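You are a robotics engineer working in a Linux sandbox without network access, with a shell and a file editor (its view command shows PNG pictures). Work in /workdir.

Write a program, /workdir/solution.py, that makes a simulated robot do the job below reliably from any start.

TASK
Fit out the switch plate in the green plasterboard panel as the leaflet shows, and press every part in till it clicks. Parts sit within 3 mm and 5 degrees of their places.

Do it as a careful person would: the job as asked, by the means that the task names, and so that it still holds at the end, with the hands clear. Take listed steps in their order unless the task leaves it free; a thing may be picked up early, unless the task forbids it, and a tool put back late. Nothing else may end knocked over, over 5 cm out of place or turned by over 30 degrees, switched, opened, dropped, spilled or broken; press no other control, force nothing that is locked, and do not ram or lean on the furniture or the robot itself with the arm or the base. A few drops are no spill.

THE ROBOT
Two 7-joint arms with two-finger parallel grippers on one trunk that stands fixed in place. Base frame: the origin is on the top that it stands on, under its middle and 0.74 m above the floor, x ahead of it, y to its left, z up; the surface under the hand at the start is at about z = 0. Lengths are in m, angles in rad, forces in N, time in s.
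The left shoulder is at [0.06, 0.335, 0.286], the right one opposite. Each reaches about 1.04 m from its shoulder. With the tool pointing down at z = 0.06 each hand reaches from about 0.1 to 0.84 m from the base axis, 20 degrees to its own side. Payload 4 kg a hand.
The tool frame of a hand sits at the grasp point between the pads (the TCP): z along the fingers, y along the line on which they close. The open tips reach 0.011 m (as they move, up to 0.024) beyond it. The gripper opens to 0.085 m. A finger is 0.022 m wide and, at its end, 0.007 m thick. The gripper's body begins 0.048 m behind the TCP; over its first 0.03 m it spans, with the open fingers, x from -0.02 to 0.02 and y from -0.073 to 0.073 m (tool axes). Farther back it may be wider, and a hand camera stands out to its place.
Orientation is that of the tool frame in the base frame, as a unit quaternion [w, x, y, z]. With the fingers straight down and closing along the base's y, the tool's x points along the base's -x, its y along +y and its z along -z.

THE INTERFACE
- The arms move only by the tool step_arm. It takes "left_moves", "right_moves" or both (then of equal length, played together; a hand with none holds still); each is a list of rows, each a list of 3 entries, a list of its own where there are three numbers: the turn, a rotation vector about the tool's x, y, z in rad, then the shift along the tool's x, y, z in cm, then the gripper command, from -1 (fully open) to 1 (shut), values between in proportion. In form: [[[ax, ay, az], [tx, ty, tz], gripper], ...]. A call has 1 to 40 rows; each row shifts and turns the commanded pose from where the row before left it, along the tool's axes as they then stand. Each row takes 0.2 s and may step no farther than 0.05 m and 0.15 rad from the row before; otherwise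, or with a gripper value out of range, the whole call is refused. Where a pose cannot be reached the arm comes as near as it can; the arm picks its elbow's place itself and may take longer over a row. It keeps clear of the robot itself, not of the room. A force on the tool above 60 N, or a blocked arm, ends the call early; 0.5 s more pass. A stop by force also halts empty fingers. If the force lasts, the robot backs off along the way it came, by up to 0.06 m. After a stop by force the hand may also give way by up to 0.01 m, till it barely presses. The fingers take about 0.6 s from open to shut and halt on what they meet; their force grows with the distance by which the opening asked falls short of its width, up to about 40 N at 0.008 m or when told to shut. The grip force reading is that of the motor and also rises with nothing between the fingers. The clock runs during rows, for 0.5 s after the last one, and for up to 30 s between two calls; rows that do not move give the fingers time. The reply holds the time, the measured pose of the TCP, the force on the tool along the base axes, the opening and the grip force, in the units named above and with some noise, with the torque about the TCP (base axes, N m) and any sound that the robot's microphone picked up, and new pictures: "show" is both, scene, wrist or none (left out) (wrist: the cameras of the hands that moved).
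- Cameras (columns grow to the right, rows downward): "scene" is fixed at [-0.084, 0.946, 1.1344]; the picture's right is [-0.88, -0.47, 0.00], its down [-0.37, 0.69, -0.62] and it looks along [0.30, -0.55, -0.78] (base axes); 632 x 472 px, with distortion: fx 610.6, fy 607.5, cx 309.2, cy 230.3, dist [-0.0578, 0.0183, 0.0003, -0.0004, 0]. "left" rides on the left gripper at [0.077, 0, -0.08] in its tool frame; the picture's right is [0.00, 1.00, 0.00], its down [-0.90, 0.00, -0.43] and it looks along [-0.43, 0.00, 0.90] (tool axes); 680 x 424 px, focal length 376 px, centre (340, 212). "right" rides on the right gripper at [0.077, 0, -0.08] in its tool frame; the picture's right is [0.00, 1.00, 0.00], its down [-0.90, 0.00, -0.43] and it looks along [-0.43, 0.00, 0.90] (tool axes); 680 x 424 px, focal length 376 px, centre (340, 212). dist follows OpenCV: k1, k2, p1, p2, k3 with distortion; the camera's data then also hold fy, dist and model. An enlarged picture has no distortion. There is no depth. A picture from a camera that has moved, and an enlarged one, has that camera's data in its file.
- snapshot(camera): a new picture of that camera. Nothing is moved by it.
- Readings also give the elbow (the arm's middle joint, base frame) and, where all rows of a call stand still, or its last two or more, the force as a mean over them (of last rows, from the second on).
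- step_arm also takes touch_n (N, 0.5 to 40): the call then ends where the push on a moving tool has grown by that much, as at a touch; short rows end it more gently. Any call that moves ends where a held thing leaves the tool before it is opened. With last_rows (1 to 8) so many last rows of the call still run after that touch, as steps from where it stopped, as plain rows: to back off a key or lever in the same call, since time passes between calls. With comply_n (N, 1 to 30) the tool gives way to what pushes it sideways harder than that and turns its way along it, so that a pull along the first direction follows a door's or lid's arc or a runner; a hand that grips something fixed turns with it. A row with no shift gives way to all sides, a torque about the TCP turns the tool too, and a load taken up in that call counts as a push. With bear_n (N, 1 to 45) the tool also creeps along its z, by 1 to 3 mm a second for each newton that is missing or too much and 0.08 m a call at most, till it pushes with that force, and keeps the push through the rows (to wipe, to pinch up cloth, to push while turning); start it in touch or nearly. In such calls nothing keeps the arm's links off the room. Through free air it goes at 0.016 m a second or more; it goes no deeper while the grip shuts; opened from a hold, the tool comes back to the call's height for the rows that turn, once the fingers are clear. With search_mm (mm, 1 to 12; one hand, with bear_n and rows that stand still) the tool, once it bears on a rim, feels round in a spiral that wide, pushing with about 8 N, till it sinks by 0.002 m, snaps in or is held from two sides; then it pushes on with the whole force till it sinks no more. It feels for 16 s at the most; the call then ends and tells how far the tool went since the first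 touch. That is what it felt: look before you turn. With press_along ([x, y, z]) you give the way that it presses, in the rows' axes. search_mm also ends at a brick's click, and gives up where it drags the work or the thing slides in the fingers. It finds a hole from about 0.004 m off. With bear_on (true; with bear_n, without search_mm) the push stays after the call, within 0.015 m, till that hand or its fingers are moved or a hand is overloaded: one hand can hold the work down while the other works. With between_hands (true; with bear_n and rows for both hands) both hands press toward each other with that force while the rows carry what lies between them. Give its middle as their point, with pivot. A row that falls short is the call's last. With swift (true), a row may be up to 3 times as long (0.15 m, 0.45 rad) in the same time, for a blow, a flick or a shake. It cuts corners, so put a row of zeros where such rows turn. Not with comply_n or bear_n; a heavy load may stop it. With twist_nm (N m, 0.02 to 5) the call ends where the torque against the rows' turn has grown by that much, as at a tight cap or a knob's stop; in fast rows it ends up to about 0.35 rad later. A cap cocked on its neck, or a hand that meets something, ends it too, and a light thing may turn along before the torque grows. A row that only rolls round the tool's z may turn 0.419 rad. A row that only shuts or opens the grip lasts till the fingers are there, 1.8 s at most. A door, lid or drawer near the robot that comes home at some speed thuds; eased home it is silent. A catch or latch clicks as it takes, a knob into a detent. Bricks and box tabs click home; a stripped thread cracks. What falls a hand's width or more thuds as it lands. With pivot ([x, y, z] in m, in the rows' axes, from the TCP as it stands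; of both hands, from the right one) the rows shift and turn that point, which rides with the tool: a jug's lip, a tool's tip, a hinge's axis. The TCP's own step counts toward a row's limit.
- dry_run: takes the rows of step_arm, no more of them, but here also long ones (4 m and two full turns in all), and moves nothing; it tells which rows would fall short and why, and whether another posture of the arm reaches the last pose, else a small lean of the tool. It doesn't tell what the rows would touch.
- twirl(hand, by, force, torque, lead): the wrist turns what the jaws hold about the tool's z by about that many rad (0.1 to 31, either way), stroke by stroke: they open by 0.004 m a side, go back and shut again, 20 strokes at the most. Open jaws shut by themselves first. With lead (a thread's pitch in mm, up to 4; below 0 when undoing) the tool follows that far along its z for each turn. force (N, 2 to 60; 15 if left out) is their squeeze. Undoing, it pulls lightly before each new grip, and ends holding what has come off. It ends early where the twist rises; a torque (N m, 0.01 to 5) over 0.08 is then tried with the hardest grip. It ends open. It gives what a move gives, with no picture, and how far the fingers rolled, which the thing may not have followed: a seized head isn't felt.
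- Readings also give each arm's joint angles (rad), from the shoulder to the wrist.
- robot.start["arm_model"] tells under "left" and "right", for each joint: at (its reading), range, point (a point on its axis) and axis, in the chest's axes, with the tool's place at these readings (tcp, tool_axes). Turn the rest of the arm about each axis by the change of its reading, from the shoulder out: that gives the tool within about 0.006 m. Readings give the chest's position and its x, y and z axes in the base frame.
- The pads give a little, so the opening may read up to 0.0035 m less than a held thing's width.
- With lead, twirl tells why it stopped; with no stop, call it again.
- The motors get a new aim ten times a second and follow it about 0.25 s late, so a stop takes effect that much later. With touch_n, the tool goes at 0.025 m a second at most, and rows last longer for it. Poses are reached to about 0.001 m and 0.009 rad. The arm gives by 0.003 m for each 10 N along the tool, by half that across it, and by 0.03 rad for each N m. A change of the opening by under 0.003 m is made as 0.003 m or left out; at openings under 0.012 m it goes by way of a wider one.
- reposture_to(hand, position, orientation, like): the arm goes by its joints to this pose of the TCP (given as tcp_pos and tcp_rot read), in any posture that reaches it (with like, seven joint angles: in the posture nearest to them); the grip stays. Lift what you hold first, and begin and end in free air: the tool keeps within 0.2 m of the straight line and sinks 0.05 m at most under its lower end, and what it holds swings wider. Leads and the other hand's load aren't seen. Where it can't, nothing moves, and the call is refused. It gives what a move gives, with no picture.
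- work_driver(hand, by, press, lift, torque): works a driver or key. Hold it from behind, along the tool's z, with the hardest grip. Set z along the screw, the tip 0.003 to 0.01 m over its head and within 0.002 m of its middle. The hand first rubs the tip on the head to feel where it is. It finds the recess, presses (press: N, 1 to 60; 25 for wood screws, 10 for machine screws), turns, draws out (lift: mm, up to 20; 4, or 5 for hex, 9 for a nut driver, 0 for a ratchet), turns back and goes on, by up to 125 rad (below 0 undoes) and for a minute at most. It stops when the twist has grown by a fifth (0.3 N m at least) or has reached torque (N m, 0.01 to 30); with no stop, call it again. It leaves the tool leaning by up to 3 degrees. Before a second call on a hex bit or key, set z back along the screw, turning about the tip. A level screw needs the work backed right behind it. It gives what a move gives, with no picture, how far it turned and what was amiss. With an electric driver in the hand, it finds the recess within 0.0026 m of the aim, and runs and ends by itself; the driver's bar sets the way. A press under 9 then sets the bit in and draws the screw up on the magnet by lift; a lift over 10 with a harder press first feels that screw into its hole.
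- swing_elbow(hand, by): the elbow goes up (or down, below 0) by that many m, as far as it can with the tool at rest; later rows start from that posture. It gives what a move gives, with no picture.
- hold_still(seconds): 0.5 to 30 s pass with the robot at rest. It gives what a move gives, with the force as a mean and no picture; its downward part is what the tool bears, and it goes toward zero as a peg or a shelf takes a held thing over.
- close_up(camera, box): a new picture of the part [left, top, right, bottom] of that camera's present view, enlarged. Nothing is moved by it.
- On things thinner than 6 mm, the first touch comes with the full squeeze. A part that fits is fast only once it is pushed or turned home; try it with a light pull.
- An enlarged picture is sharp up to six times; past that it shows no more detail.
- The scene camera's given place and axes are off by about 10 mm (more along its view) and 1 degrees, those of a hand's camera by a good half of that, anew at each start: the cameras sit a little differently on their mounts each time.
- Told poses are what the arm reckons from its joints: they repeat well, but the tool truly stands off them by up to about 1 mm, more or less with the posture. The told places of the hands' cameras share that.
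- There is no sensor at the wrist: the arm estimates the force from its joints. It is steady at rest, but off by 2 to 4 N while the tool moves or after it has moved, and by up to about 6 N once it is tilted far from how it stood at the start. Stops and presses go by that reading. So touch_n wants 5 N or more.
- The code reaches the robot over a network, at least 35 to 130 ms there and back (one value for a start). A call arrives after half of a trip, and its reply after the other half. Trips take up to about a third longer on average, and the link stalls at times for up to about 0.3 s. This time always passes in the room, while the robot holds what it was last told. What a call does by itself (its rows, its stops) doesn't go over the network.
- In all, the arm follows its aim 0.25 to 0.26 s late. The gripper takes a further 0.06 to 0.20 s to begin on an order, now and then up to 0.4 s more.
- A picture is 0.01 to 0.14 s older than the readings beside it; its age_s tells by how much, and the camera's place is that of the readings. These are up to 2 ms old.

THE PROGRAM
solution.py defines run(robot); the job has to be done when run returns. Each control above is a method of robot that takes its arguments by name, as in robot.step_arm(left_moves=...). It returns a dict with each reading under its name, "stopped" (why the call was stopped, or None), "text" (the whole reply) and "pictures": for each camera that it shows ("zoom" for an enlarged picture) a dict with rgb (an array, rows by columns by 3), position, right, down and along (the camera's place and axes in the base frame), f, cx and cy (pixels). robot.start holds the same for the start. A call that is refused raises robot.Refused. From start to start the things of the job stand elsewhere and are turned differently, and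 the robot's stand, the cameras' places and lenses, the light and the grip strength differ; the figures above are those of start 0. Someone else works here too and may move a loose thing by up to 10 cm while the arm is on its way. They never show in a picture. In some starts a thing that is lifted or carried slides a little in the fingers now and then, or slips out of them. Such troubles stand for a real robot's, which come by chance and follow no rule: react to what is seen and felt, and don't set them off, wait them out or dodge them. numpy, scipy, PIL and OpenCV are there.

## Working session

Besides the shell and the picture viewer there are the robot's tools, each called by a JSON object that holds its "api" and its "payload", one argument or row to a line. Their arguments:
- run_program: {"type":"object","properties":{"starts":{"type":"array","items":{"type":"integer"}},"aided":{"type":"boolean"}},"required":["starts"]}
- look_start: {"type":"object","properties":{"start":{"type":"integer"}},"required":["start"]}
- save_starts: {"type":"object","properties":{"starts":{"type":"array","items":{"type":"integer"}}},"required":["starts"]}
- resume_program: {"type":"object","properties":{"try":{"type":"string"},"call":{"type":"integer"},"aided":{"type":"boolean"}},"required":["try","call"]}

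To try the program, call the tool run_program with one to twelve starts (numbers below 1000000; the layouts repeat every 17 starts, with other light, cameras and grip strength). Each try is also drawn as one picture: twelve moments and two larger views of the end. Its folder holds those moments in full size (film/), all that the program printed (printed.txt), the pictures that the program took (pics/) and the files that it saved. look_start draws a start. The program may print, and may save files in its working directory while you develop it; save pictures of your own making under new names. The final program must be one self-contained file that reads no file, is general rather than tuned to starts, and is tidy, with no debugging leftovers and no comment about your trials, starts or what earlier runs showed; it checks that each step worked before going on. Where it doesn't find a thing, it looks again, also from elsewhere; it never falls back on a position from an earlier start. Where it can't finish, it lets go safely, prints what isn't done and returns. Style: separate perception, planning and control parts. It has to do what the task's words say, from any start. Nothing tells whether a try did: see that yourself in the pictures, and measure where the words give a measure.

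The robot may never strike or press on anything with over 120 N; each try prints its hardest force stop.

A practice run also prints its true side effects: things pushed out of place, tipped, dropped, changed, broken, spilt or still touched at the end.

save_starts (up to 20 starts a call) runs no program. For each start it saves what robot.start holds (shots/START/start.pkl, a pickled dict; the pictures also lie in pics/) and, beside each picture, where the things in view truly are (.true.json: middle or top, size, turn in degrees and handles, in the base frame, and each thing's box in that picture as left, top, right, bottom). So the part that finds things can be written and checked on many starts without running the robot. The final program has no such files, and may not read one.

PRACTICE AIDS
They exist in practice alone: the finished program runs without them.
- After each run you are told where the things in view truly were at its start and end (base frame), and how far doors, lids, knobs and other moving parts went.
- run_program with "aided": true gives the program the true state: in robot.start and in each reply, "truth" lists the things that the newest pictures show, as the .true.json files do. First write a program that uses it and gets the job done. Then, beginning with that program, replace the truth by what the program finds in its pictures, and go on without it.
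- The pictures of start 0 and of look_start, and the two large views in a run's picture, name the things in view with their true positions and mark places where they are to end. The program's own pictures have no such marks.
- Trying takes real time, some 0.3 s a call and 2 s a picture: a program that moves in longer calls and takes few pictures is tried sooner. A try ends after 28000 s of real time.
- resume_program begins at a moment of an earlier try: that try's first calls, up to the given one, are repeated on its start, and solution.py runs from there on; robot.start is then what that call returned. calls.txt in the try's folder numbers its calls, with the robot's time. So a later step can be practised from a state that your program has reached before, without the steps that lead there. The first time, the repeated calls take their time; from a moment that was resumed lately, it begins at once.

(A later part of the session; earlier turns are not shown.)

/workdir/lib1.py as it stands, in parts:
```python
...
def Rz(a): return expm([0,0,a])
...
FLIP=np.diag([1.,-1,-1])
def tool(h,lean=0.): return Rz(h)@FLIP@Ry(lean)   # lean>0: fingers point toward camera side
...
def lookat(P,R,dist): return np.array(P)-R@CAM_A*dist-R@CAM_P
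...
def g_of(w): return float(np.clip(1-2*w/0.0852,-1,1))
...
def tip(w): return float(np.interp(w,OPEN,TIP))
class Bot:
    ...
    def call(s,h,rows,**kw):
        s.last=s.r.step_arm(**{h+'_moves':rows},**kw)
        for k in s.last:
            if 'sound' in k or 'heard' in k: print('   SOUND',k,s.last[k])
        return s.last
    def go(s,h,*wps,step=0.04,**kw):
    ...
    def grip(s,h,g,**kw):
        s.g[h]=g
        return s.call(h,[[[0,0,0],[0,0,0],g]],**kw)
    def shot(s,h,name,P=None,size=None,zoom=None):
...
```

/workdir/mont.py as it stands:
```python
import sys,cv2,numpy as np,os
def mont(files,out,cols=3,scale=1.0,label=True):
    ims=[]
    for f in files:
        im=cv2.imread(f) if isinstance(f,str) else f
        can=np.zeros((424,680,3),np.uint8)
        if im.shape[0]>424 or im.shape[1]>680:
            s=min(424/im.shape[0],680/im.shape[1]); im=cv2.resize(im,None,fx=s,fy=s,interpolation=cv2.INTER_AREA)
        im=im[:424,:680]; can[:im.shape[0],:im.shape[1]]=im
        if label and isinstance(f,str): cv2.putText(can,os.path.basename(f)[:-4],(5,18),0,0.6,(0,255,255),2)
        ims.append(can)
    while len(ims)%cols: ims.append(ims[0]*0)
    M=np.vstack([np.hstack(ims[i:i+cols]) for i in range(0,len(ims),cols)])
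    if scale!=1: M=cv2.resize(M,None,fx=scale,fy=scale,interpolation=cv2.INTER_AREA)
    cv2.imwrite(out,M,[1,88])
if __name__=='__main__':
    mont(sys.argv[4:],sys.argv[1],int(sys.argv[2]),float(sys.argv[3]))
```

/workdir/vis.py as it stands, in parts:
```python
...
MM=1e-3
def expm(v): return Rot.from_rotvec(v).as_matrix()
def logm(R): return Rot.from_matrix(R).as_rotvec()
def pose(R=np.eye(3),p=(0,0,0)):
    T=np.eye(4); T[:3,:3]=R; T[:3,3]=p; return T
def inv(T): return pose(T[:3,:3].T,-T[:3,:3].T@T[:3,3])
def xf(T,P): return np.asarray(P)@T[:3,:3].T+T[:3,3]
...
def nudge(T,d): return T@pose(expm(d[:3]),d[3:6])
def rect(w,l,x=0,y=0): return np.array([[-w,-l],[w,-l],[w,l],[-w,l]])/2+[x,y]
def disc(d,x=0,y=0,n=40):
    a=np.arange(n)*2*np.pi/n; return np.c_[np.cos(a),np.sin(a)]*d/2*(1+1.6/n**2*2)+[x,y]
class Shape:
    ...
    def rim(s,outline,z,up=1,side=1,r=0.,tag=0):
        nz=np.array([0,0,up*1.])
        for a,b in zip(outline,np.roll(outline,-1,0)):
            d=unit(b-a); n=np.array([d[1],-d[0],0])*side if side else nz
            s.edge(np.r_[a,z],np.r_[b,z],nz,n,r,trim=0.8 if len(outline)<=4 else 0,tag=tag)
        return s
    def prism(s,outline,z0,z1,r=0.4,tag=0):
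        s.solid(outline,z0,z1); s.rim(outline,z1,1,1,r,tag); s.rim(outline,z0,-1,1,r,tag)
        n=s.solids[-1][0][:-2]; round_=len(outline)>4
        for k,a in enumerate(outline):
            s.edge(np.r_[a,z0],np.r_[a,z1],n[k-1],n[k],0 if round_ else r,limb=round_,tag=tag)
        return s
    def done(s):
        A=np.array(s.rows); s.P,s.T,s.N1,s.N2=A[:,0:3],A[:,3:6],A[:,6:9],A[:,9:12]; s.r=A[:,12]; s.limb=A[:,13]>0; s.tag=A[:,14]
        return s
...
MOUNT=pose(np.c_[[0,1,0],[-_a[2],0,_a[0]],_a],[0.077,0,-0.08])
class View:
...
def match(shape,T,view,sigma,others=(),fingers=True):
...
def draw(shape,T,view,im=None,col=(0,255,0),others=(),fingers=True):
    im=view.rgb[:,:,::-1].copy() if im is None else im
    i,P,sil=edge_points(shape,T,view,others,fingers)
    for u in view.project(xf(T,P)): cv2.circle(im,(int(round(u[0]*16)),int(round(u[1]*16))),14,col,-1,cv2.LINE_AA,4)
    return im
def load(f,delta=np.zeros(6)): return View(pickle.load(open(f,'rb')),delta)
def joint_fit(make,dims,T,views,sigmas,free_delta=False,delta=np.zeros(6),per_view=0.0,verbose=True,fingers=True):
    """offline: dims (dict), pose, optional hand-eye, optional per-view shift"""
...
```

View /workdir/v/a.jpg

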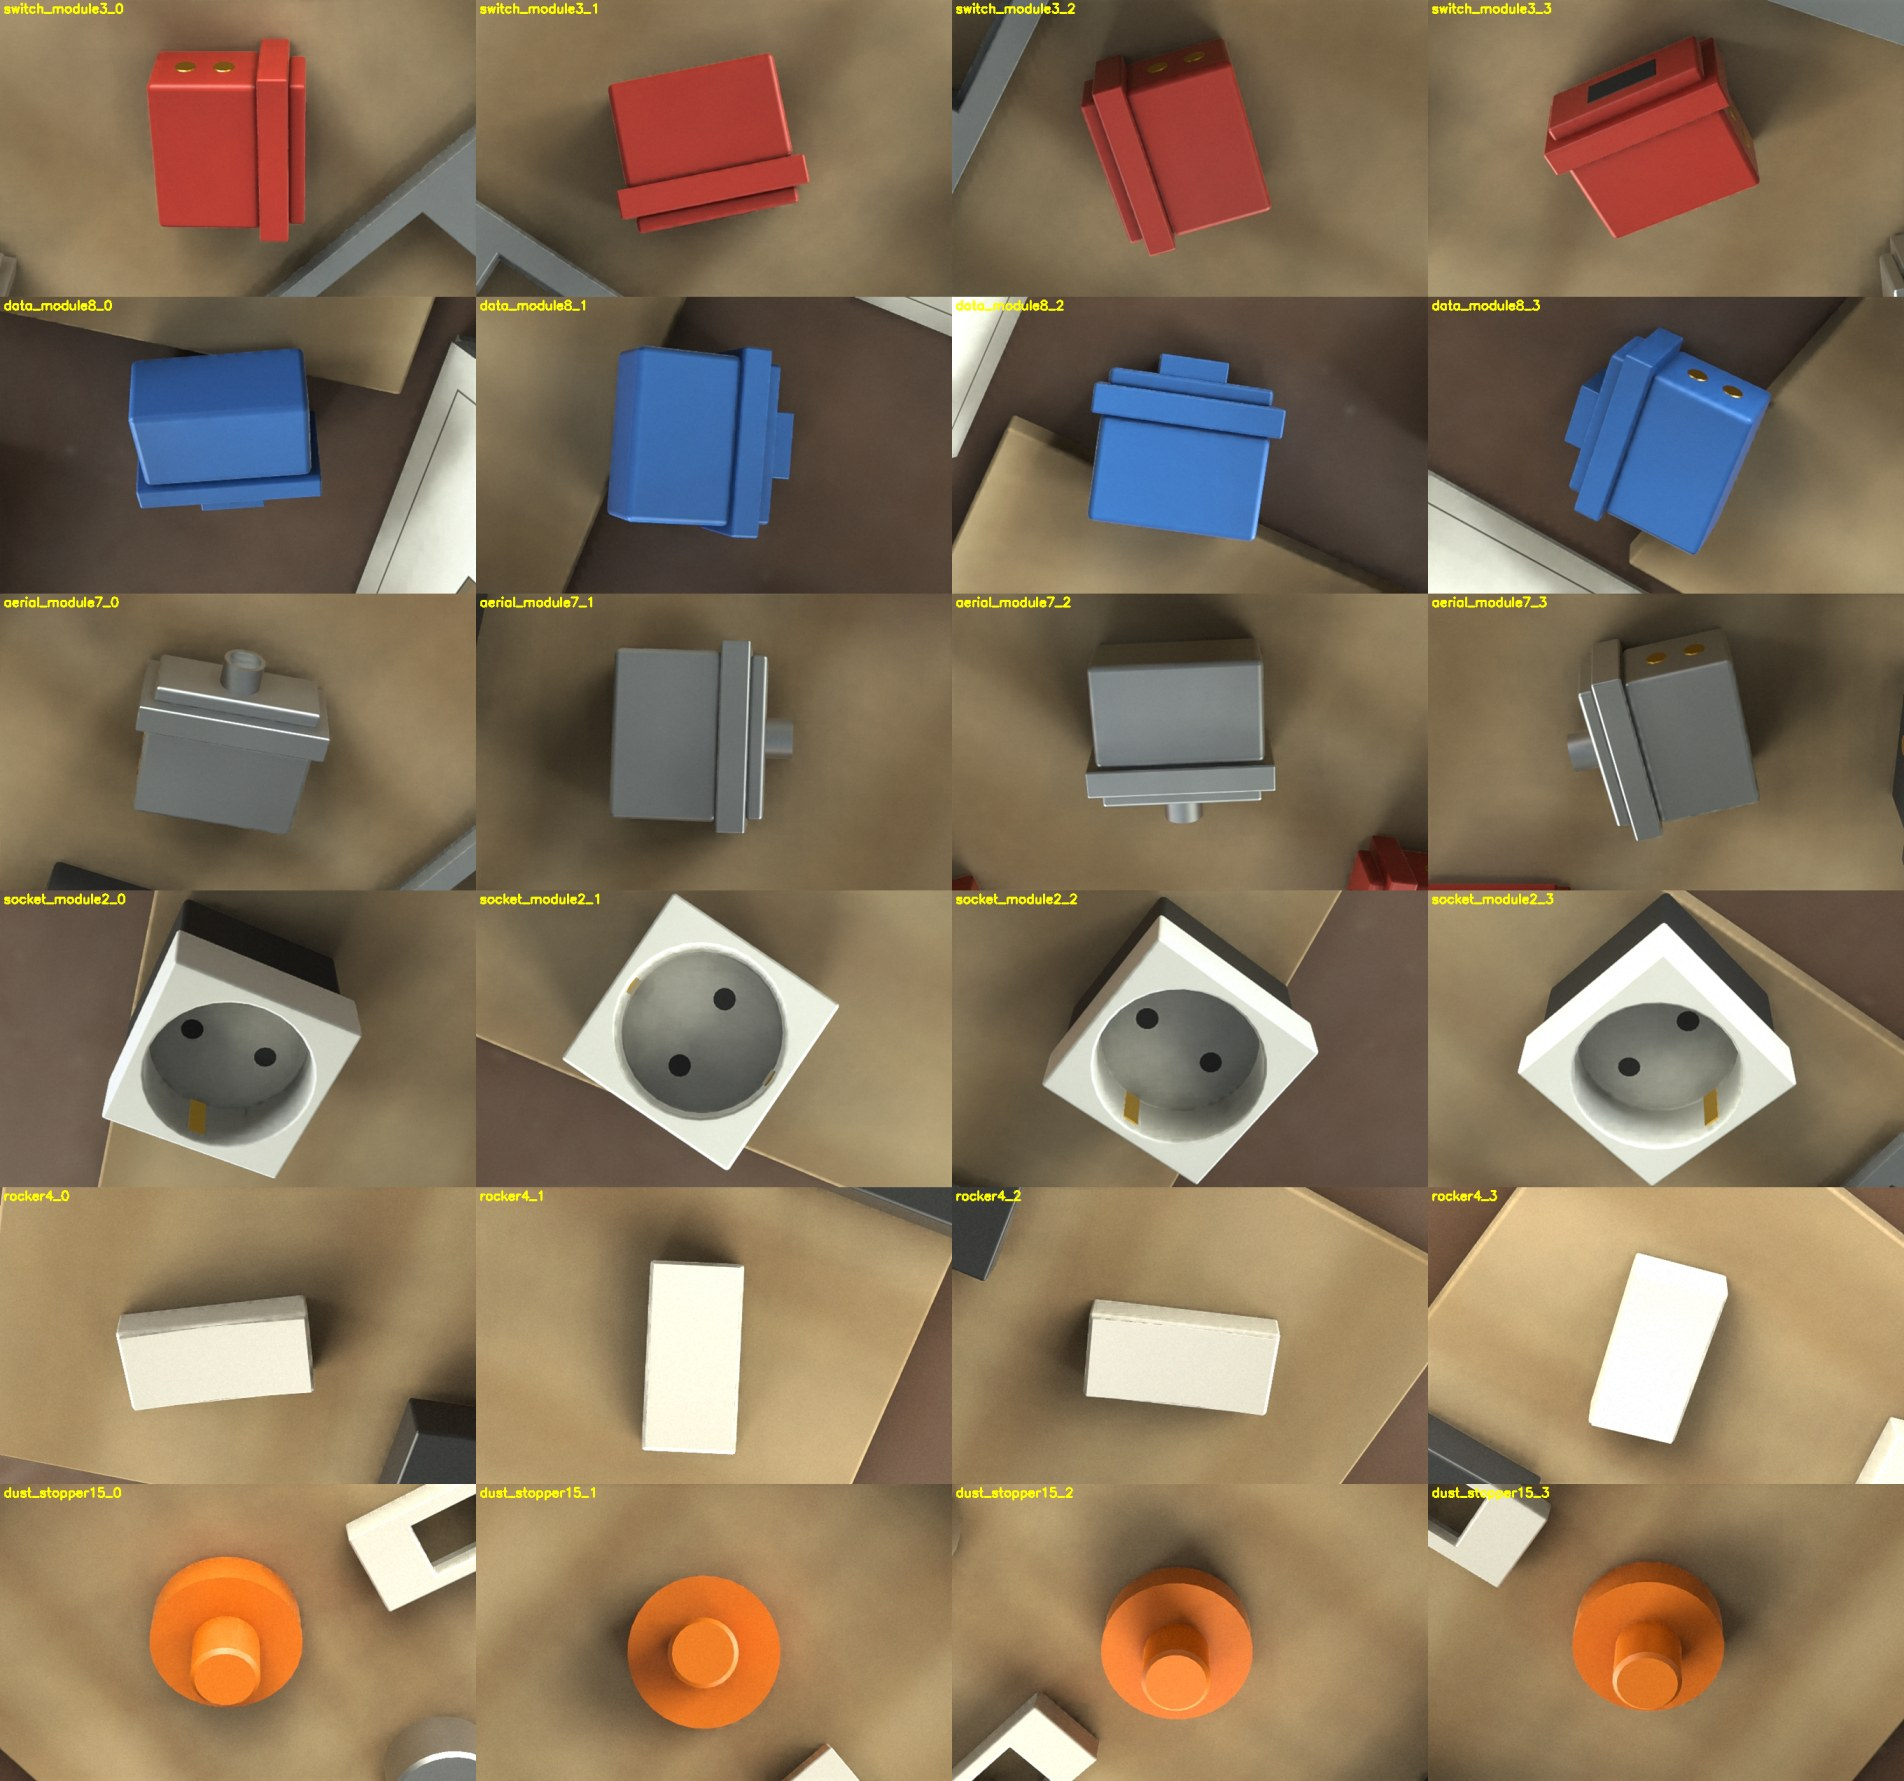

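```bash
cd /workdir; cat > m3.py <<'EOF'
import vis,sys
from vis import *
from mont import mont
DL={'left':np.r_[np.radians([-0.2,0.05,0]),2.3e-3,1e-3,9.9e-3],'right':np.r_[np.radians([0.16,0.08,-0.3]),3.3e-3,-3.5e-3,10.3e-3]}
def narrow(bw=18.5,bl=40,bh=25,fw=22.3,fl=44.8,fh=6.5,tw=17,tl=38,th=4):
    s=Shape(); s.prism(rect(bw,bl),-bh,0,0.8); s.prism(rect(fw,fl),0,fh,0.3); s.prism(rect(tw,tl),fh,fh+th,0.7); return s
def switch(mw=8,ml=18,**k):
    s=narrow(**k); s.rim(rect(mw,ml),k.get('fh',6.5)+k.get('th',4),1,0); return s.done()
def data(jw=13,jl=16,jh=5,**k):
    z=k.get('fh',6.5)+k.get('th',4); return narrow(**k).prism(rect(jw,jl),z,z+jh,0.2).done()
def aerial(jd=9.5,jh=6,**k):
    z=k.get('fh',6.5)+k.get('th',4); return narrow(**k).prism(disc(jd,n=24),z,z+jh,0).done()
def dimmer(jd=6,jh=14,**k):
    z=k.get('fh',6.5)+k.get('th',4); return narrow(**k).prism(disc(jd,n=24),z,z+jh,0.5).done()
def socket(bw=40,bl=40,bh=25,fw=44.8,fl=44.8,fh=16,d=38,zf=-1,pd=5,px=9.5):
    s=Shape(); s.prism(rect(bw,bl),-bh,0,0.8); s.prism(rect(fw,fl),0,fh,0.4); s.rim(disc(d),fh,1,-1,0); return s.done()
def cover(w=22,l=44.8,h=9):
    return Shape().prism(rect(w,l),0,h,0.4)
def rocker(**k): return cover(**k).done()
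def roundc(d=11,**k): return cover(**k).rim(disc(d,n=24),k.get('h',9),1,-1).done()
def squarec(a=15,b=17,**k): return cover(**k).rim(rect(a,b),k.get('h',9),1,-1).done()
def knob(d=30,h=16): return Shape().prism(disc(d),0,h,1.0).done()
def stopper(d=37,h=10,d2=16,h2=27): return Shape().prism(disc(d),0,h,0).prism(disc(d2,n=24),h,h2,1.0).done()
def support(W=286,L=60,t=3,ww=45.5,wl=45.5,pitch=71):
    s=Shape(3).prism(rect(W,L),-t,0,0.3)
    for k in range(4): s.rim(rect(ww,wl,(k-1.5)*pitch),0,1,-1)
    return s.done()
def front(W=296,L=80,t=13,ww=46,wl=46,pitch=71): return support(W,L,t,ww,wl,pitch)
N=dict(bw=18.5,bl=40,bh=25,fw=22.3,fl=44.8,fh=6.5,tw=17,tl=38,th=4)
C=dict(w=22,l=44.8,h=9)
JOBS={'switch_module3':(switch,dict(N,mw=8,ml=18),-7),'switch_module5':(switch,dict(N,mw=8,ml=18),-7),'data_module8':(data,dict(N,jw=13,jl=16,jh=5),-4.5),'aerial_module7':(aerial,dict(N,jd=9.5,jh=6),-4),
'dimmer_module9':(dimmer,dict(N,bw=40,fw=44.8,tw=38,jd=6,jh=14),0),'socket_module2':(socket,dict(bw=40,bl=40,bh=25,fw=44.8,fl=44.8,fh=16,d=38),-4.5),
'rocker4':(rocker,C,4.5),'round_hole_cover10':(roundc,dict(C,d=11),4.5),'square_hole_cover11':(squarec,dict(C,a=15,b=17),4.5),'dimmer_cover12':(roundc,dict(C,w=44.8,d=8),4.5),
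'dimmer_knob14':(knob,dict(d=30,h=16),8),'dust_stopper15':(stopper,dict(d=37,h=10,d2=16,h2=27),13.5),'support_frame1':(support,dict(W=286,L=60,t=3,ww=45.5,wl=45.5,pitch=71),-5.5),'front_frame13':(front,dict(W=296,L=80,t=13,ww=46,wl=46,pitch=71),-6.5)}
if __name__=='__main__':
  ims=[]
  for n,(mk,D,zc) in JOBS.items():
    if len(sys.argv)>1 and not any(a in n for a in sys.argv[1:]): continue
    fs=sorted(glob.glob(f'runs/006_start3/{n}_*.pkl')); pics=[pickle.load(open(f,'rb')) for f in fs]; d=DL[pics[0]['hand']]
    vs=[View(p,d) for p in pics]
    idx=int(''.join(c for c in n if c.isdigit())); t=eval(open('runs/004_start3/printed.txt').readline())[idx]
    best=None; sh=mk(**D)
    for ax in ([0,1,0],[0,-1,0],[1,0,0],[-1,0,0]) if t['tilt'] else ([0,1,0],):
      for dy in (0,90) if t['tilt'] else (0,):
        R=expm([0,0,np.radians(t['yaw']+dy)])@expm(np.radians(t['tilt'])*np.array(ax)); T=pose(R,t['centre']-R@[0,0,zc*MM])
        sc=np.mean([match(sh,T,v,1e-3)['w'].mean() for v in vs])
        if best is None or sc>best[0]: best=sc,T,ax,dy
    print(n,best[0],best[2:]); T=best[1]
    _,T,_=joint_fit(lambda:sh,{},T,vs,[1.5e-3]*3+[1e-3]*3,False,d,per_view=0.0005,verbose=False)
    D,T,_=joint_fit(mk,D,T,vs,[1e-3]*4+[0.5e-3]*4+[0.25e-3]*3,False,d,per_view=0.0003)
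    ims+=[draw(mk(**D),T,v) for v in (vs[0],vs[2])]
  mont(ims,'v/a.jpg',4,0.7)
EOF
python3 m3.py | grep -v shifts
```

```text
switch_module3 0.49550108808939974 ([0, -1, 0], 0)
{'bw': 18.34, 'bl': 39.72, 'bh': 24.99, 'fw': 21.69, 'fl': 44.36, 'fh': 7.02, 'tw': 15.32, 'tl': 38.38, 'th': 3.94, 'mw': 7.69, 'ml': 17.79} p [374.8  278.28  20.01] rv [-33.62 -81.83 -36.77] w [0.9  0.89 0.68 0.73]
switch_module5 0.5767901250963852 ([0, -1, 0], 0)
{'bw': 18.0, 'bl': 39.95, 'bh': 25.11, 'fw': 21.58, 'fl': 44.26, 'fh': 6.93, 'tw': 15.17, 'tl': 38.75, 'th': 3.97, 'mw': 7.81, 'ml': 17.72} p [448.03 170.82  19.97] rv [-54.08 -74.03 -57.37] w [0.79 0.87 0.79 0.86]
data_module8 0.7749767916127435 ([0, 1, 0], 0)
{'bw': 18.83, 'bl': 39.78, 'bh': 25.09, 'fw': 21.35, 'fl': 44.36, 'fh': 6.84, 'tw': 16.18, 'tl': 38.4, 'th': 3.94, 'jw': 13.35, 'jl': 15.86, 'jh': 4.87} p [542.37 123.58  13.32] rv [ 68.59  94.25 -47.05] w [0.8  0.76 0.89 0.74]
aerial_module7 0.7376417800995944 ([0, -1, 0], 0)
{'bw': 18.43, 'bl': 39.73, 'bh': 24.78, 'fw': 21.97, 'fl': 44.45, 'fh': 6.7, 'tw': 15.85, 'tl': 38.49, 'th': 4.02, 'jd': 9.69, 'jh': 6.7} p [469.91 243.96  19.75] rv [ 23.18 -85.95  23.95] w [0.7  0.82 0.7  0.7 ]
dimmer_module9 0.6842927718901998 ([0, 1, 0], 0)
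{'bw': 41.17, 'bl': 39.66, 'bh': 24.51, 'fw': 44.42, 'fl': 44.14, 'fh': 6.67, 'tw': 38.26, 'tl': 38.4, 'th': 5.17, 'jd': 6.16, 'jh': 12.26} p [552.17 266.81  34.18] rv [-6.0000e-02 -4.4000e-01  1.0965e+02] w [0.68 0.85 0.69 0.69]
socket_module2 0.7546609730519163 ([0, 1, 0], 0)
{'bw': 41.24, 'bl': 39.39, 'bh': 24.36, 'fw': 44.21, 'fl': 43.96, 'fh': 16.8, 'd': 38.86} p [284.22 237.83  33.85] rv [1.3000e-01 2.0000e-02 1.6842e+02] w [0.79 0.78 0.82 0.76]
rocker4 0.6658822995363922 ([0, 1, 0], 0)
{'w': 21.89, 'l': 44.7, 'h': 9.58} p [ 314.92 -435.79   10.28] rv [  2.29   3.52 -68.09] w [0.89 0.94 0.84 0.58]
round_hole_cover10 0.8201829150949849 ([0, 1, 0], 0)
{'w': 22.09, 'l': 44.59, 'h': 8.57, 'd': 10.7} p [ 384.28 -285.03   10.68] rv [  1.     0.8  -89.61] w [0.86 0.94 0.83 0.86]
square_hole_cover11 0.8348737662621588 ([0, 1, 0], 0)
{'w': 22.03, 'l': 44.67, 'h': 9.07, 'a': 14.53, 'b': 17.11} p [ 445.39 -336.79   10.08] rv [-1.200e-01 -7.000e-02  8.289e+01] w [0.8  0.94 0.9  0.85]
dimmer_cover12 0.7900154811452942 ([0, 1, 0], 0)
{'w': 44.57, 'l': 44.71, 'h': 8.5, 'd': 7.93} p [ 309.09 -346.74   11.04] rv [   0.34    0.59 -158.91] w [0.91 0.93 0.86 0.85]
dimmer_knob14 0.7113997344891525 ([0, 1, 0], 0)
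{'d': 30.31, 'h': 15.47} p [ 485.28 -276.27    9.61] rv [  0.25  -0.35 -88.59] w [0.68 0.84 0.64 0.68]
dust_stopper15 0.7176660056799781 ([0, 1, 0], 0)
{'d': 36.9, 'h': 10.54, 'd2': 15.68, 'h2': 26.67} p [ 504.24 -346.94   11.59] rv [ 5.0000e-02  3.0000e-02 -1.0795e+02] w [0.74 0.85 0.78 0.79]
support_frame1 0.7351682365733992 ([0, 1, 0], 0)
{'W': 286.09, 'L': 60.19, 't': 0.1, 'ww': 45.45, 'wl': 45.41, 'pitch': 71.03} p [420.07 345.83  19.77] rv [ 0.28 -0.02  0.03] w [0.66 0.88 0.89 0.92 0.92 0.91 0.9  0.93 0.92 0.94 0.91 0.91]
front_frame13 0.5018464550665883 ([-1, 0, 0], 0)
{'W': 295.79, 'L': 79.8, 't': 12.94, 'ww': 46.53, 'wl': 46.4, 'pitch': 71.09} p [ 514.39 -466.56   20.84] rv [  -2.2     9.27 -174.99] w [0.61 0.69 0.62 0.61 0.63 0.82 0.67 0.7  0.72 0.82 0.73 0.73]
```

View /workdir/v/a.jpg

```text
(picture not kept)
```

```bash
cd /workdir; cat >> vis.py <<'EOF'
def fit(shape,T,views,sigmas,prior=None,others=(),fingers=True):
    T0=T; prior=np.array([1,1,1,.05,.05,.05]) if prior is None else np.array(prior)
    for sg in sigmas:
        H=np.diag(1/prior**2); D=inv(T0)@T; g=-np.r_[logm(D[:3,:3]),D[:3,3]]/prior**2; ws=[]
        for v in views:
            m=match(shape,T,v,sg,others,fingers)
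            if m is None: continue
            a=np.c_[m['n'],-(m['n']*(m['uv']-v.c)/v.f).sum(1)]@v.cam[:3,:3].T@T[:3,:3]
            J=np.c_[np.cross(m['P'],a),a]/(m['scale']*m['sg'])[:,None]; w=m['w']*0.25
            H+=(J.T*w)@J; g+=(J.T*w)@(m['off']/m['sg']); ws.append(m['w'])
        T=nudge(T,np.linalg.solve(H,g))
    return T,(np.concatenate(ws).mean() if ws else 0)
def show(T): 
    return f'p{np.round(T[:3,3]/MM,2)} yaw {np.degrees(np.arctan2(T[1,0],T[0,0])):.2f} zax {np.round(np.degrees(T[:2,2]),2)} {T[2,2]:.3f}'
EOF
cat > exp.py <<'EOF'
from lib1 import *
import vis, m3
from vis import View,fit,pose,inv,xf,MM,show,Shape,rect,disc,draw,MOUNT,nudge
DL=m3.DL
def panel(): 
    s=Shape(4); s.rim(rect(330,170),0,1,1,0.3); s.rim(rect(267,57),0,1,0); s.rim(rect(119.6,11.7,0,-70),0,1,0); return s.done()
NN=dict(bw=18.6,bl=40,bh=25,fw=22,fl=44.6,fh=7,tw=16,tl=38.6,th=4)
SH=dict(panel=panel(),support=m3.support(286,60,3,45.4,45.4),front=m3.front(296,80,13,46.4,46.4),switch=m3.switch(**NN),data=m3.data(13.4,16,5,**NN),aerial=m3.aerial(9.6,6.5,**NN),
 dimmer=m3.dimmer(6,14,**dict(NN,bw=41.2,fw=44.6,tw=38.6)),socket=m3.socket(41.2,40,25,44.6,44.6,16,39),rocker=m3.rocker(w=22,l=44.6,h=9.5),round=m3.roundc(11,w=22,l=44.6,h=9),square=m3.squarec(14.5,17,w=22,l=44.6,h=9),
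 dcover=m3.roundc(8,w=44.6,l=44.6,h=9),knob=m3.knob(30,16),stopper=m3.stopper(37,11,16,27))
SIG=[2e-3]*3+[1e-3]*3+[5e-4]*3+[3e-4]*2
class X(Bot):
    n=0
    def view(s,h,name,P=None,size=None):
        s.n+=1; s.nm=f'{s.n:02d}_{name}'; return View(s.shot(h,s.nm,P,size),DL[h])
    def dr(s,v,*items):
        im=None
        for sh,T in items: im=draw(sh,T,v,im)
        cv2.imwrite(s.nm+'_d.png',im)
    def T(s,h): p,R=s.pose(h); return pose(R,p)
    def to(s,h,*Ts,**kw): return s.go(h,*[(T[:3,3],T[:3,:3]) for T in Ts],**kw)
    def st(s,h,tag=''):
        r=s.last; print(tag,r['time_s'],r[h+'_tcp_pos'],r[h+'_tcp_rot'],'F',r[h+'_ft_force'],'M',r[h+'_moment'],'o',r[h+'_opening'],r[h+'_grip_force'],{k:v for k,v in r.items() if not k.startswith(('left_','right_','chest')) and k not in('time_s','text','pictures','truth') and v is not None})
    def locate(s,h,kind,T,heads,size,d=0.22,prior=None):
        vs=[]
        for hd,lean in heads:
            R=tool(hd,lean); s.go(h,(lookat(T[:3,3],R,d),R)); vs.append(s.view(h,kind,T[:3,3] if size else None,size))
        T,sc=fit(SH[kind],T,vs,SIG,prior); print(kind,show(T),round(sc,2)); s.dr(vs[-1],(SH[kind],T)); return T
    def bear(s,h,f,n=5,**kw):
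        s.call(h,[[[0,0,0],[0,0,0],s.g[h]]]*n,bear_n=f,**kw); s.st(h,f'bear{f}')
def up(T,d): return pose(p=[0,0,d])@T
def tr(x=0,y=0,z=0): return pose(p=[x,y,z])
def rz(a): return pose(Rz(a))
FL=pose(FLIP)
EOF
cat > solution.py <<'EOF'
import sys,os,time; sys.path.insert(0,'/workdir')
from exp import *
def run(robot):
    b=X(robot); h='left'
    b.go('right',([0.35,-0.4,0.33],tool(0)))
    P=b.locate(h,'panel',pose(Rz(np.radians(-93)),[0.385,-0.054,0.06]),[(0,0.45)],None,0.3)
    F=b.locate(h,'support',pose(p=[0.42,0.345,0.02]),[(-np.pi/2,0.45)],None,0.27)
    G=rz(-np.pi/2)@tr(z=tip(0.028)-0.009)@FL
    b.g[h]=g_of(0.042); b.to(h,up(F@G,0.04)); b.to(h,F@G,step=0.01); b.st(h)
    b.grip(h,1); b.st(h,'grip'); b.to(h,up(F@G,0.1)); b.st(h)
    v=b.view(h,'held'); T,sc=fit(SH['support'],v.tool@inv(G),[v],SIG); print('inhand',show(inv(v.tool@inv(G))@T),sc); b.dr(v,(SH['support'],T))
    b.go(h,([0.33,0.0,0.3],tool(0)))
    R=tool(np.pi/2,1.15)
    C=np.array([0.33,-0.12,0.28])
    for k,(hd,lean) in enumerate([(np.pi/2+0.5,2.0),(np.pi/2-0.6,2.0)]):
        R=tool(hd,lean); b.go('right',(lookat(C,R,0.22),R)); b.view('right','under',C,0.08)
    b.go('right',([0.35,-0.4,0.33],tool(0)))
    v=b.view(h,'held'); T,sc=fit(SH['support'],v.tool@inv(G),[v],SIG); print('inhand',show(inv(v.tool@inv(G))@T),sc); H=inv(v.tool)@T
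    S=P@tr(z=0.003)@rz(np.pi)
    if (S@inv(H))[0,0]<0: S=S@rz(np.pi)
    b.to(h,up(S@inv(H),0.03)); b.st(h)
    v=b.view(h,'hover'); T,sc=fit(SH['support'],v.tool@H,[v],SIG); print('inhand',show(inv(v.tool@H)@T),sc); b.dr(v,(SH['support'],T),(SH['panel'],P))
    b.to(h,up(S@inv(H),0.012)); b.st(h); print(show(S@inv(H)))
    b.to(h,up(S@inv(H),-0.004),step=0.002,touch_n=6); b.st(h,'touch')
    for f in (5,10,15,20,30,40): b.bear(h,f)
    print(b.last['text'])
    b.grip(h,g_of(0.04)); b.to(h,up(b.T(h),0.1)); b.st(h)
    F=b.locate(h,'support',S,[(0,0.45)],None,0.22); print('rel',show(inv(P)@F))
    for hd in (0,1.2):
        C=xf(P,[-0.105,0,0]); R=tool(hd,-0.2); b.go(h,(lookat(C,R,0.17),R)); b.view(h,'win',C,0.06)
EOF
```

```text
(no output)
```

{"api": "run_program", "payload": {
  "starts": [3],
  "aided": true
}}

```text
start 3: the program ran to its end; ended at 68 s after 35 calls; force stops 0; side effects: none; picture: runs/007_start3/film.png
truly, at the start (base frame, m): plasterboard panel middle [0.385, -0.054, 0.03], turned -93.0 degrees; support frame middle [0.42, 0.345, 0.015], turned 0.0 degrees; socket module middle [0.284, 0.237, 0.03], turned 168.0 degrees; switch module middle [0.38, 0.272, 0.02], turned -45.0 degrees; rocker middle [0.316, -0.437, 0.014], turned -69.0 degrees; switch module middle [0.45, 0.163, 0.02], turned -72.0 degrees; rocker middle [0.235, -0.347, 0.009], turned 128.0 degrees; aerial module middle [0.473, 0.245, 0.02], turned 30.0 degrees; data module middle [0.541, 0.127, 0.014], turned -72.0 degrees; dimmer module middle [0.552, 0.266, 0.034], turned 110.0 degrees; round hole cover middle [0.385, -0.285, 0.014], turned -90.0 degrees; square hole cover middle [0.446, -0.337, 0.014], turned 82.0 degrees; dimmer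 cover middle [0.31, -0.347, 0.014], turned -159.0 degrees; front frame middle [0.515, -0.466, 0.014], turned -176.0 degrees; dimmer knob middle [0.486, -0.276, 0.017], turned -66.0 degrees; dust stopper middle [0.505, -0.347, 0.023], turned -90.0 degrees
truly, at the end (base frame, m): plasterboard panel middle [0.385, -0.054, 0.03], turned -93.0 degrees; support frame middle [0.385, -0.054, 0.06], turned 87.0 degrees; socket module middle [0.284, 0.237, 0.03], turned 168.0 degrees; switch module middle [0.38, 0.272, 0.02], turned -45.0 degrees; rocker middle [0.316, -0.437, 0.014], turned -69.0 degrees; switch module middle [0.45, 0.163, 0.02], turned -72.0 degrees; rocker middle [0.235, -0.347, 0.009], turned 128.0 degrees; aerial module middle [0.473, 0.245, 0.02], turned 30.0 degrees; data module middle [0.541, 0.127, 0.014], turned -72.0 degrees; round hole cover middle [0.385, -0.285, 0.014], turned -90.0 degrees; square hole cover middle [0.446, -0.337, 0.014], turned 82.0 degrees; dimmer cover middle [0.31, -0.347, 0.014], turned -159.0 degrees; front frame middle [0.515, -0.466, 0.014], turned -176.0 degrees; dimmer knob middle [0.486, -0.276, 0.017], turned -66.0 degrees; dust stopper middle [0.505, -0.347, 0.023], turned -90.0 degrees; module board middle [0.42, 0.265, 0.005], turned -90.0 degrees
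the row's line, as far along as the tool got"}
bear5 51.1 [0.3853, -0.054, 0.0807] [-0.001, 1.0, -0.024, -0.007] F [-2.2, -0.2, 3.9] M [-0.12, -0.08, 0.07] o 0.0256 47.6 {"left joints allow a turn about the tool's z of": [4.712, -3.142]}
bear10 52.7 [0.3854, -0.0541, 0.0804] [-0.001, 1.0, -0.024, -0.008] F [-3.0, 1.0, 9.4] M [-0.07, 0.06, 0.11] o 0.0256 47.6 {"left joints allow a turn about the tool's z of": [4.712, -3.142]}
bear15 54.2 [0.3854, -0.0543, 0.0803] [-0.001, 1.0, -0.024, -0.01] F [-4.8, 2.7, 15.3] M [-0.01, 0.02, -0.04] o 0.0256 48.3 {"left joints allow a turn about the tool's z of": [4.712, -3.142]}
bear20 55.8 [0.3855, -0.0544, 0.0801] [-0.001, 1.0, -0.024, -0.011] F [-4.3, 2.8, 19.8] M [-0.14, 0.11, 0.06] o 0.0256 47.6 {"left joints allow a turn about the tool's z of": [4.712, -3.142]}
bear30 57.3 [0.3854, -0.0545, 0.08] [-0.001, 1.0, -0.024, -0.011] F [-5.5, 4.7, 28.5] M [0.13, 0.33, 0.06] o 0.0256 48.1 {"left joints allow a turn about the tool's z of": [4.712, -3.142]}
   SOUND heard snap
bear40 58.8 [0.3852, -0.054, 0.0789] [-0.002, 1.0, -0.024, -0.011] F [-9.6, 8.7, 39.7] M [0.23, 0.4, 0.07] o 0.0256 47.8 {"left joints allow a turn about the tool's z of": [4.712, -3.142], 'heard': 'snap'}
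time_s: 58.8
left_tcp_pos: [0.3852, -0.054, 0.0789]
left_tcp_rot: [-0.002, 1.0, -0.024, -0.011]
left_ft_force: [-9.6, 8.7, 39.7]
left_mean force: [-8.78, 8.07, 38.18]
left_moment: [0.23, 0.4, 0.07]
left_opening: 0.0256
left_grip_force: 47.8
left_joint angles: [0.815, 0.724, -0.068, 1.595, 0.042, 0.841, -0.846]
left_elbow: [0.255, 0.1311, 0.6011]
right_tcp_pos: [0.3496, -0.4003, 0.3296]
right_tcp_rot: [-0.001, 1.0, 0.0, -0.002]
right_ft_force: [0.5, 1.6, 0.0]
right_mean force: [0.51, 1.55, -0.04]
right_moment: [-0.12, 0.3, 0.07]
right_opening: 0.0852
right_grip_force: 0.0
right_joint angles: [-2.025, -0.309, -1.375, 1.78, -0.305, 1.435, 0.702]
right_elbow: [0.1089, -0.2051, 0.6849]
left joints allow a turn about the tool's z of: [4.712, -3.142]
chest position: [-0.0001, -0.0, 0.2858]
chest axes: [[1.0, 0.0, 0.0005], [0.0, 1.0, -0.0001], [-0.0005, 0.0001, 1.0]]
heard: snap
SHORT 0.021220037700249286 [0.81, 0.609, -0.073, 1.513, 0.031, 1.037, -0.84]
 62.0 [0.3856, -0.053, 0.1576] [-0.001, 1.0, -0.024, -0.01] F [0.0, -1.3, -1.5] M [0.22, 0.2, -0.03] o 0.04 0.0 {"left joints allow a turn about the tool's z of": [4.712, -3.142]}
support p[385.55 -53.3   64.26] yaw 87.27 zax [-0.61 -0.12] 1.000 0.81
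rel p[ 0.66 -0.94  3.78] yaw 179.97 zax [ 0.1  -1.69] 1.000
```

```bash
cd /workdir; R=runs/007_start3; head -18 $R/printed.txt | sed 's/"left joints.*\]//' | cut -c1-250; python3 mont.py v/a.jpg 3 1 $R/03_held_d.png $R/04_under.png $R/05_under.png $R/07_hover_d.png $R/09_win.png $R/10_win.png
```

```text
panel p[386.45 -52.67  60.46] yaw -92.69 zax [ 1.08 -0.1 ] 1.000 0.9
support p[420.16 345.61  19.78] yaw -0.01 zax [ 0.09 -0.15] 1.000 0.93
 20.7 [0.4195, 0.3461, 0.0343] [-0.002, 0.707, -0.707, -0.002] F [-0.6, -0.2, 0.3] M [0.04, 0.05, -0.02] o 0.0416 0.0 {}
grip 21.8 [0.4194, 0.3455, 0.0343] [-0.001, 0.707, -0.707, -0.003] F [-0.5, -0.2, 0.1] M [0.04, 0.03, -0.04] o 0.0256 48.0 {}
 23.2 [0.4207, 0.3462, 0.1343] [-0.001, 0.707, -0.707, -0.003] F [0.4, 0.3, -1.8] M [-0.04, 0.23, 0.0] o 0.0256 47.9 {}
inhand p[ 0.06 -0.78  0.13] yaw -0.10 zax [-0.04  0.27] 1.000 0.5959918028577733
SHORT 0.02844780074724616 [-1.548, 1.501, -0.761, 2.527, -0.775, 0.726, 3.06]
inhand p[ 0.15 -0.78  0.2 ] yaw -0.02 zax [0.   0.21] 1.000 0.6378483542693737
 46.5 [0.3867, -0.0521, 0.1076] [0.0, 1.0, -0.023, -0.011] F [0.7, 0.2, -1.6] M [0.03, 0.24, -0.02] o 0.0256 47.9 {}
inhand p[-0.03 -0.05  0.01] yaw -0.03 zax [-0.05  0.09] 1.000 0.6750604965374776
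 47.5 [0.3852, -0.0521, 0.0905] [-0.001, 1.0, -0.023, -0.012] F [0.4, 0.2, -0.6] M [0.02, 0.19, 0.01] o 0.0256 47.7 {}
p[386.04 -52.82  77.97] yaw -2.67 zax [-1.29  0.11] -1.000
stopped stopped in row 7 (left hand): the force on the tool changed by as much as was asked; the commanded p
touch 49.6 [0.3852, -0.054, 0.0812] [-0.002, 1.0, -0.024, -0.007] F [0.7, 0.1, 0.6] M [0.0, 0.34, 0.04] o 0.0256 47.7 {'stopped': "stopped in row 7 (left hand): the force on the tool changed by as much as was asked; the commanded pose now lies on the
bear5 51.1 [0.3853, -0.054, 0.0807] [-0.001, 1.0, -0.024, -0.007] F [-2.2, -0.2, 3.9] M [-0.12, -0.08, 0.07] o 0.0256 47.6 {}
bear10 52.7 [0.3854, -0.0541, 0.0804] [-0.001, 1.0, -0.024, -0.008] F [-3.0, 1.0, 9.4] M [-0.07, 0.06, 0.11] o 0.0256 47.6 {}
bear15 54.2 [0.3854, -0.0543, 0.0803] [-0.001, 1.0, -0.024, -0.01] F [-4.8, 2.7, 15.3] M [-0.01, 0.02, -0.04] o 0.0256 48.3 {}
bear20 55.8 [0.3855, -0.0544, 0.0801] [-0.001, 1.0, -0.024, -0.011] F [-4.3, 2.8, 19.8] M [-0.14, 0.11, 0.06] o 0.0256 47.6 {}
```

View /workdir/v/a.jpg

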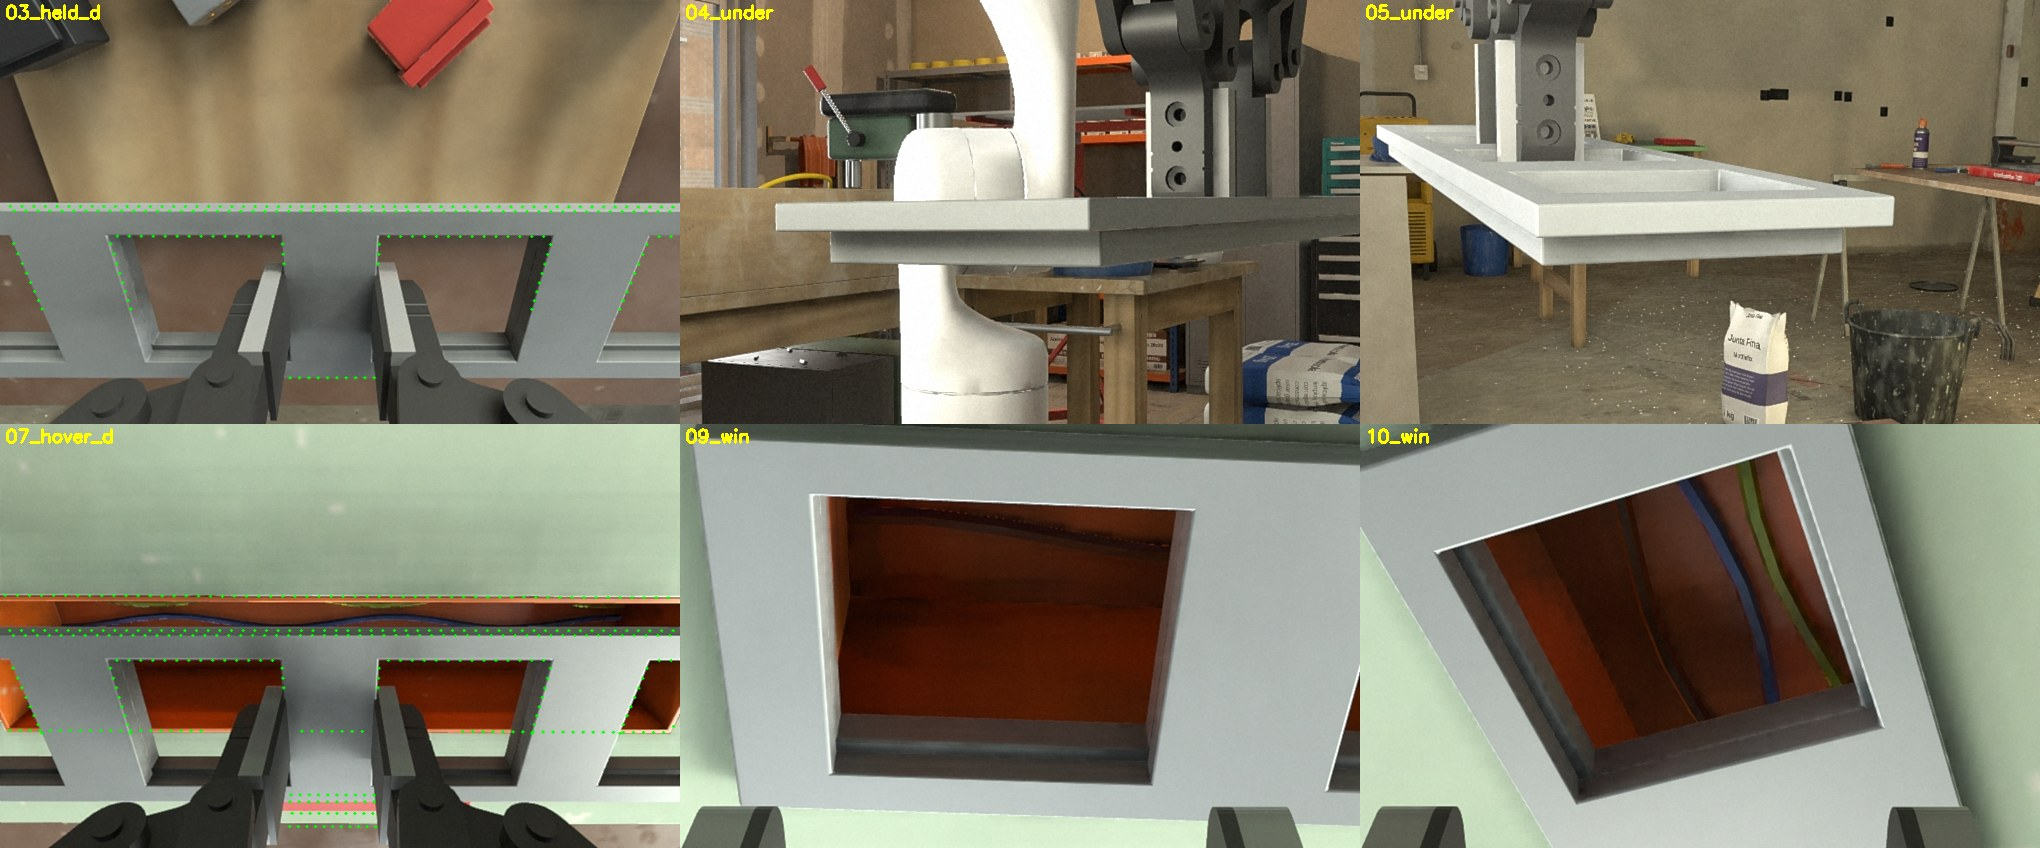

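```bash
cd /workdir; tail -8 runs/007_start3/calls.txt; cat > solution.py <<'EOF'
import sys,os,time; sys.path.insert(0,'/workdir')
from exp import *
def run(robot):
    b=X(robot); h='left'
    b.go(h,([0.385,0.05,0.16],tool(0))); b.st(h)
    p0,R0=b.pose(h); cmd=np.zeros(3)
    def step(d,n=1,z=1,rot=(0,0,0)):
        nonlocal cmd
        cmd=cmd+np.array(d)*n
        b.call(h,[[list(rot),(R0.T@np.array(d)/10).tolist(),-1]]*n+[[[0,0,0],[0,0,0],-1]]*z)
        p,R=b.pose(h); print(d,n,'cmd',cmd.round(2),'meas',((p-p0)*1000).round(1),'err',((p-p0)*1000-cmd).round(1),np.degrees(logm(R@R0.T)).round(2),b.last['left_ft_force'],b.last['left_joint angles'])
    for k in range(3): step([0,0,0])
    for k in range(6): step([0.4,0,0])
    for k in range(8): step([-0.4,0,0])
    for k in range(6): step([0,0.4,0])
    for k in range(8): step([0,-0.4,0])
    for k in range(6): step([0,0,-2])
    for k in range(3): step([0,0,10]); step([0,0,-10])
    for k in range(3): step([0,0,2],5); step([0,0,-2],5)
    for k in range(3): step([0,0,0],z=10)
    for k in range(4): step([0,0,0],rot=(0,0,0.004))
    for k in range(4): step([0,0,0],rot=(0,0,-0.004))
EOF
```

```text
28 60.6 s step_arm
29 62.0 s step_arm
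30 63.5 s step_arm
31 63.5 s snapshot
32 65.3 s step_arm
33 65.4 s close_up
34 68.3 s step_arm
35 68.4 s close_up
```

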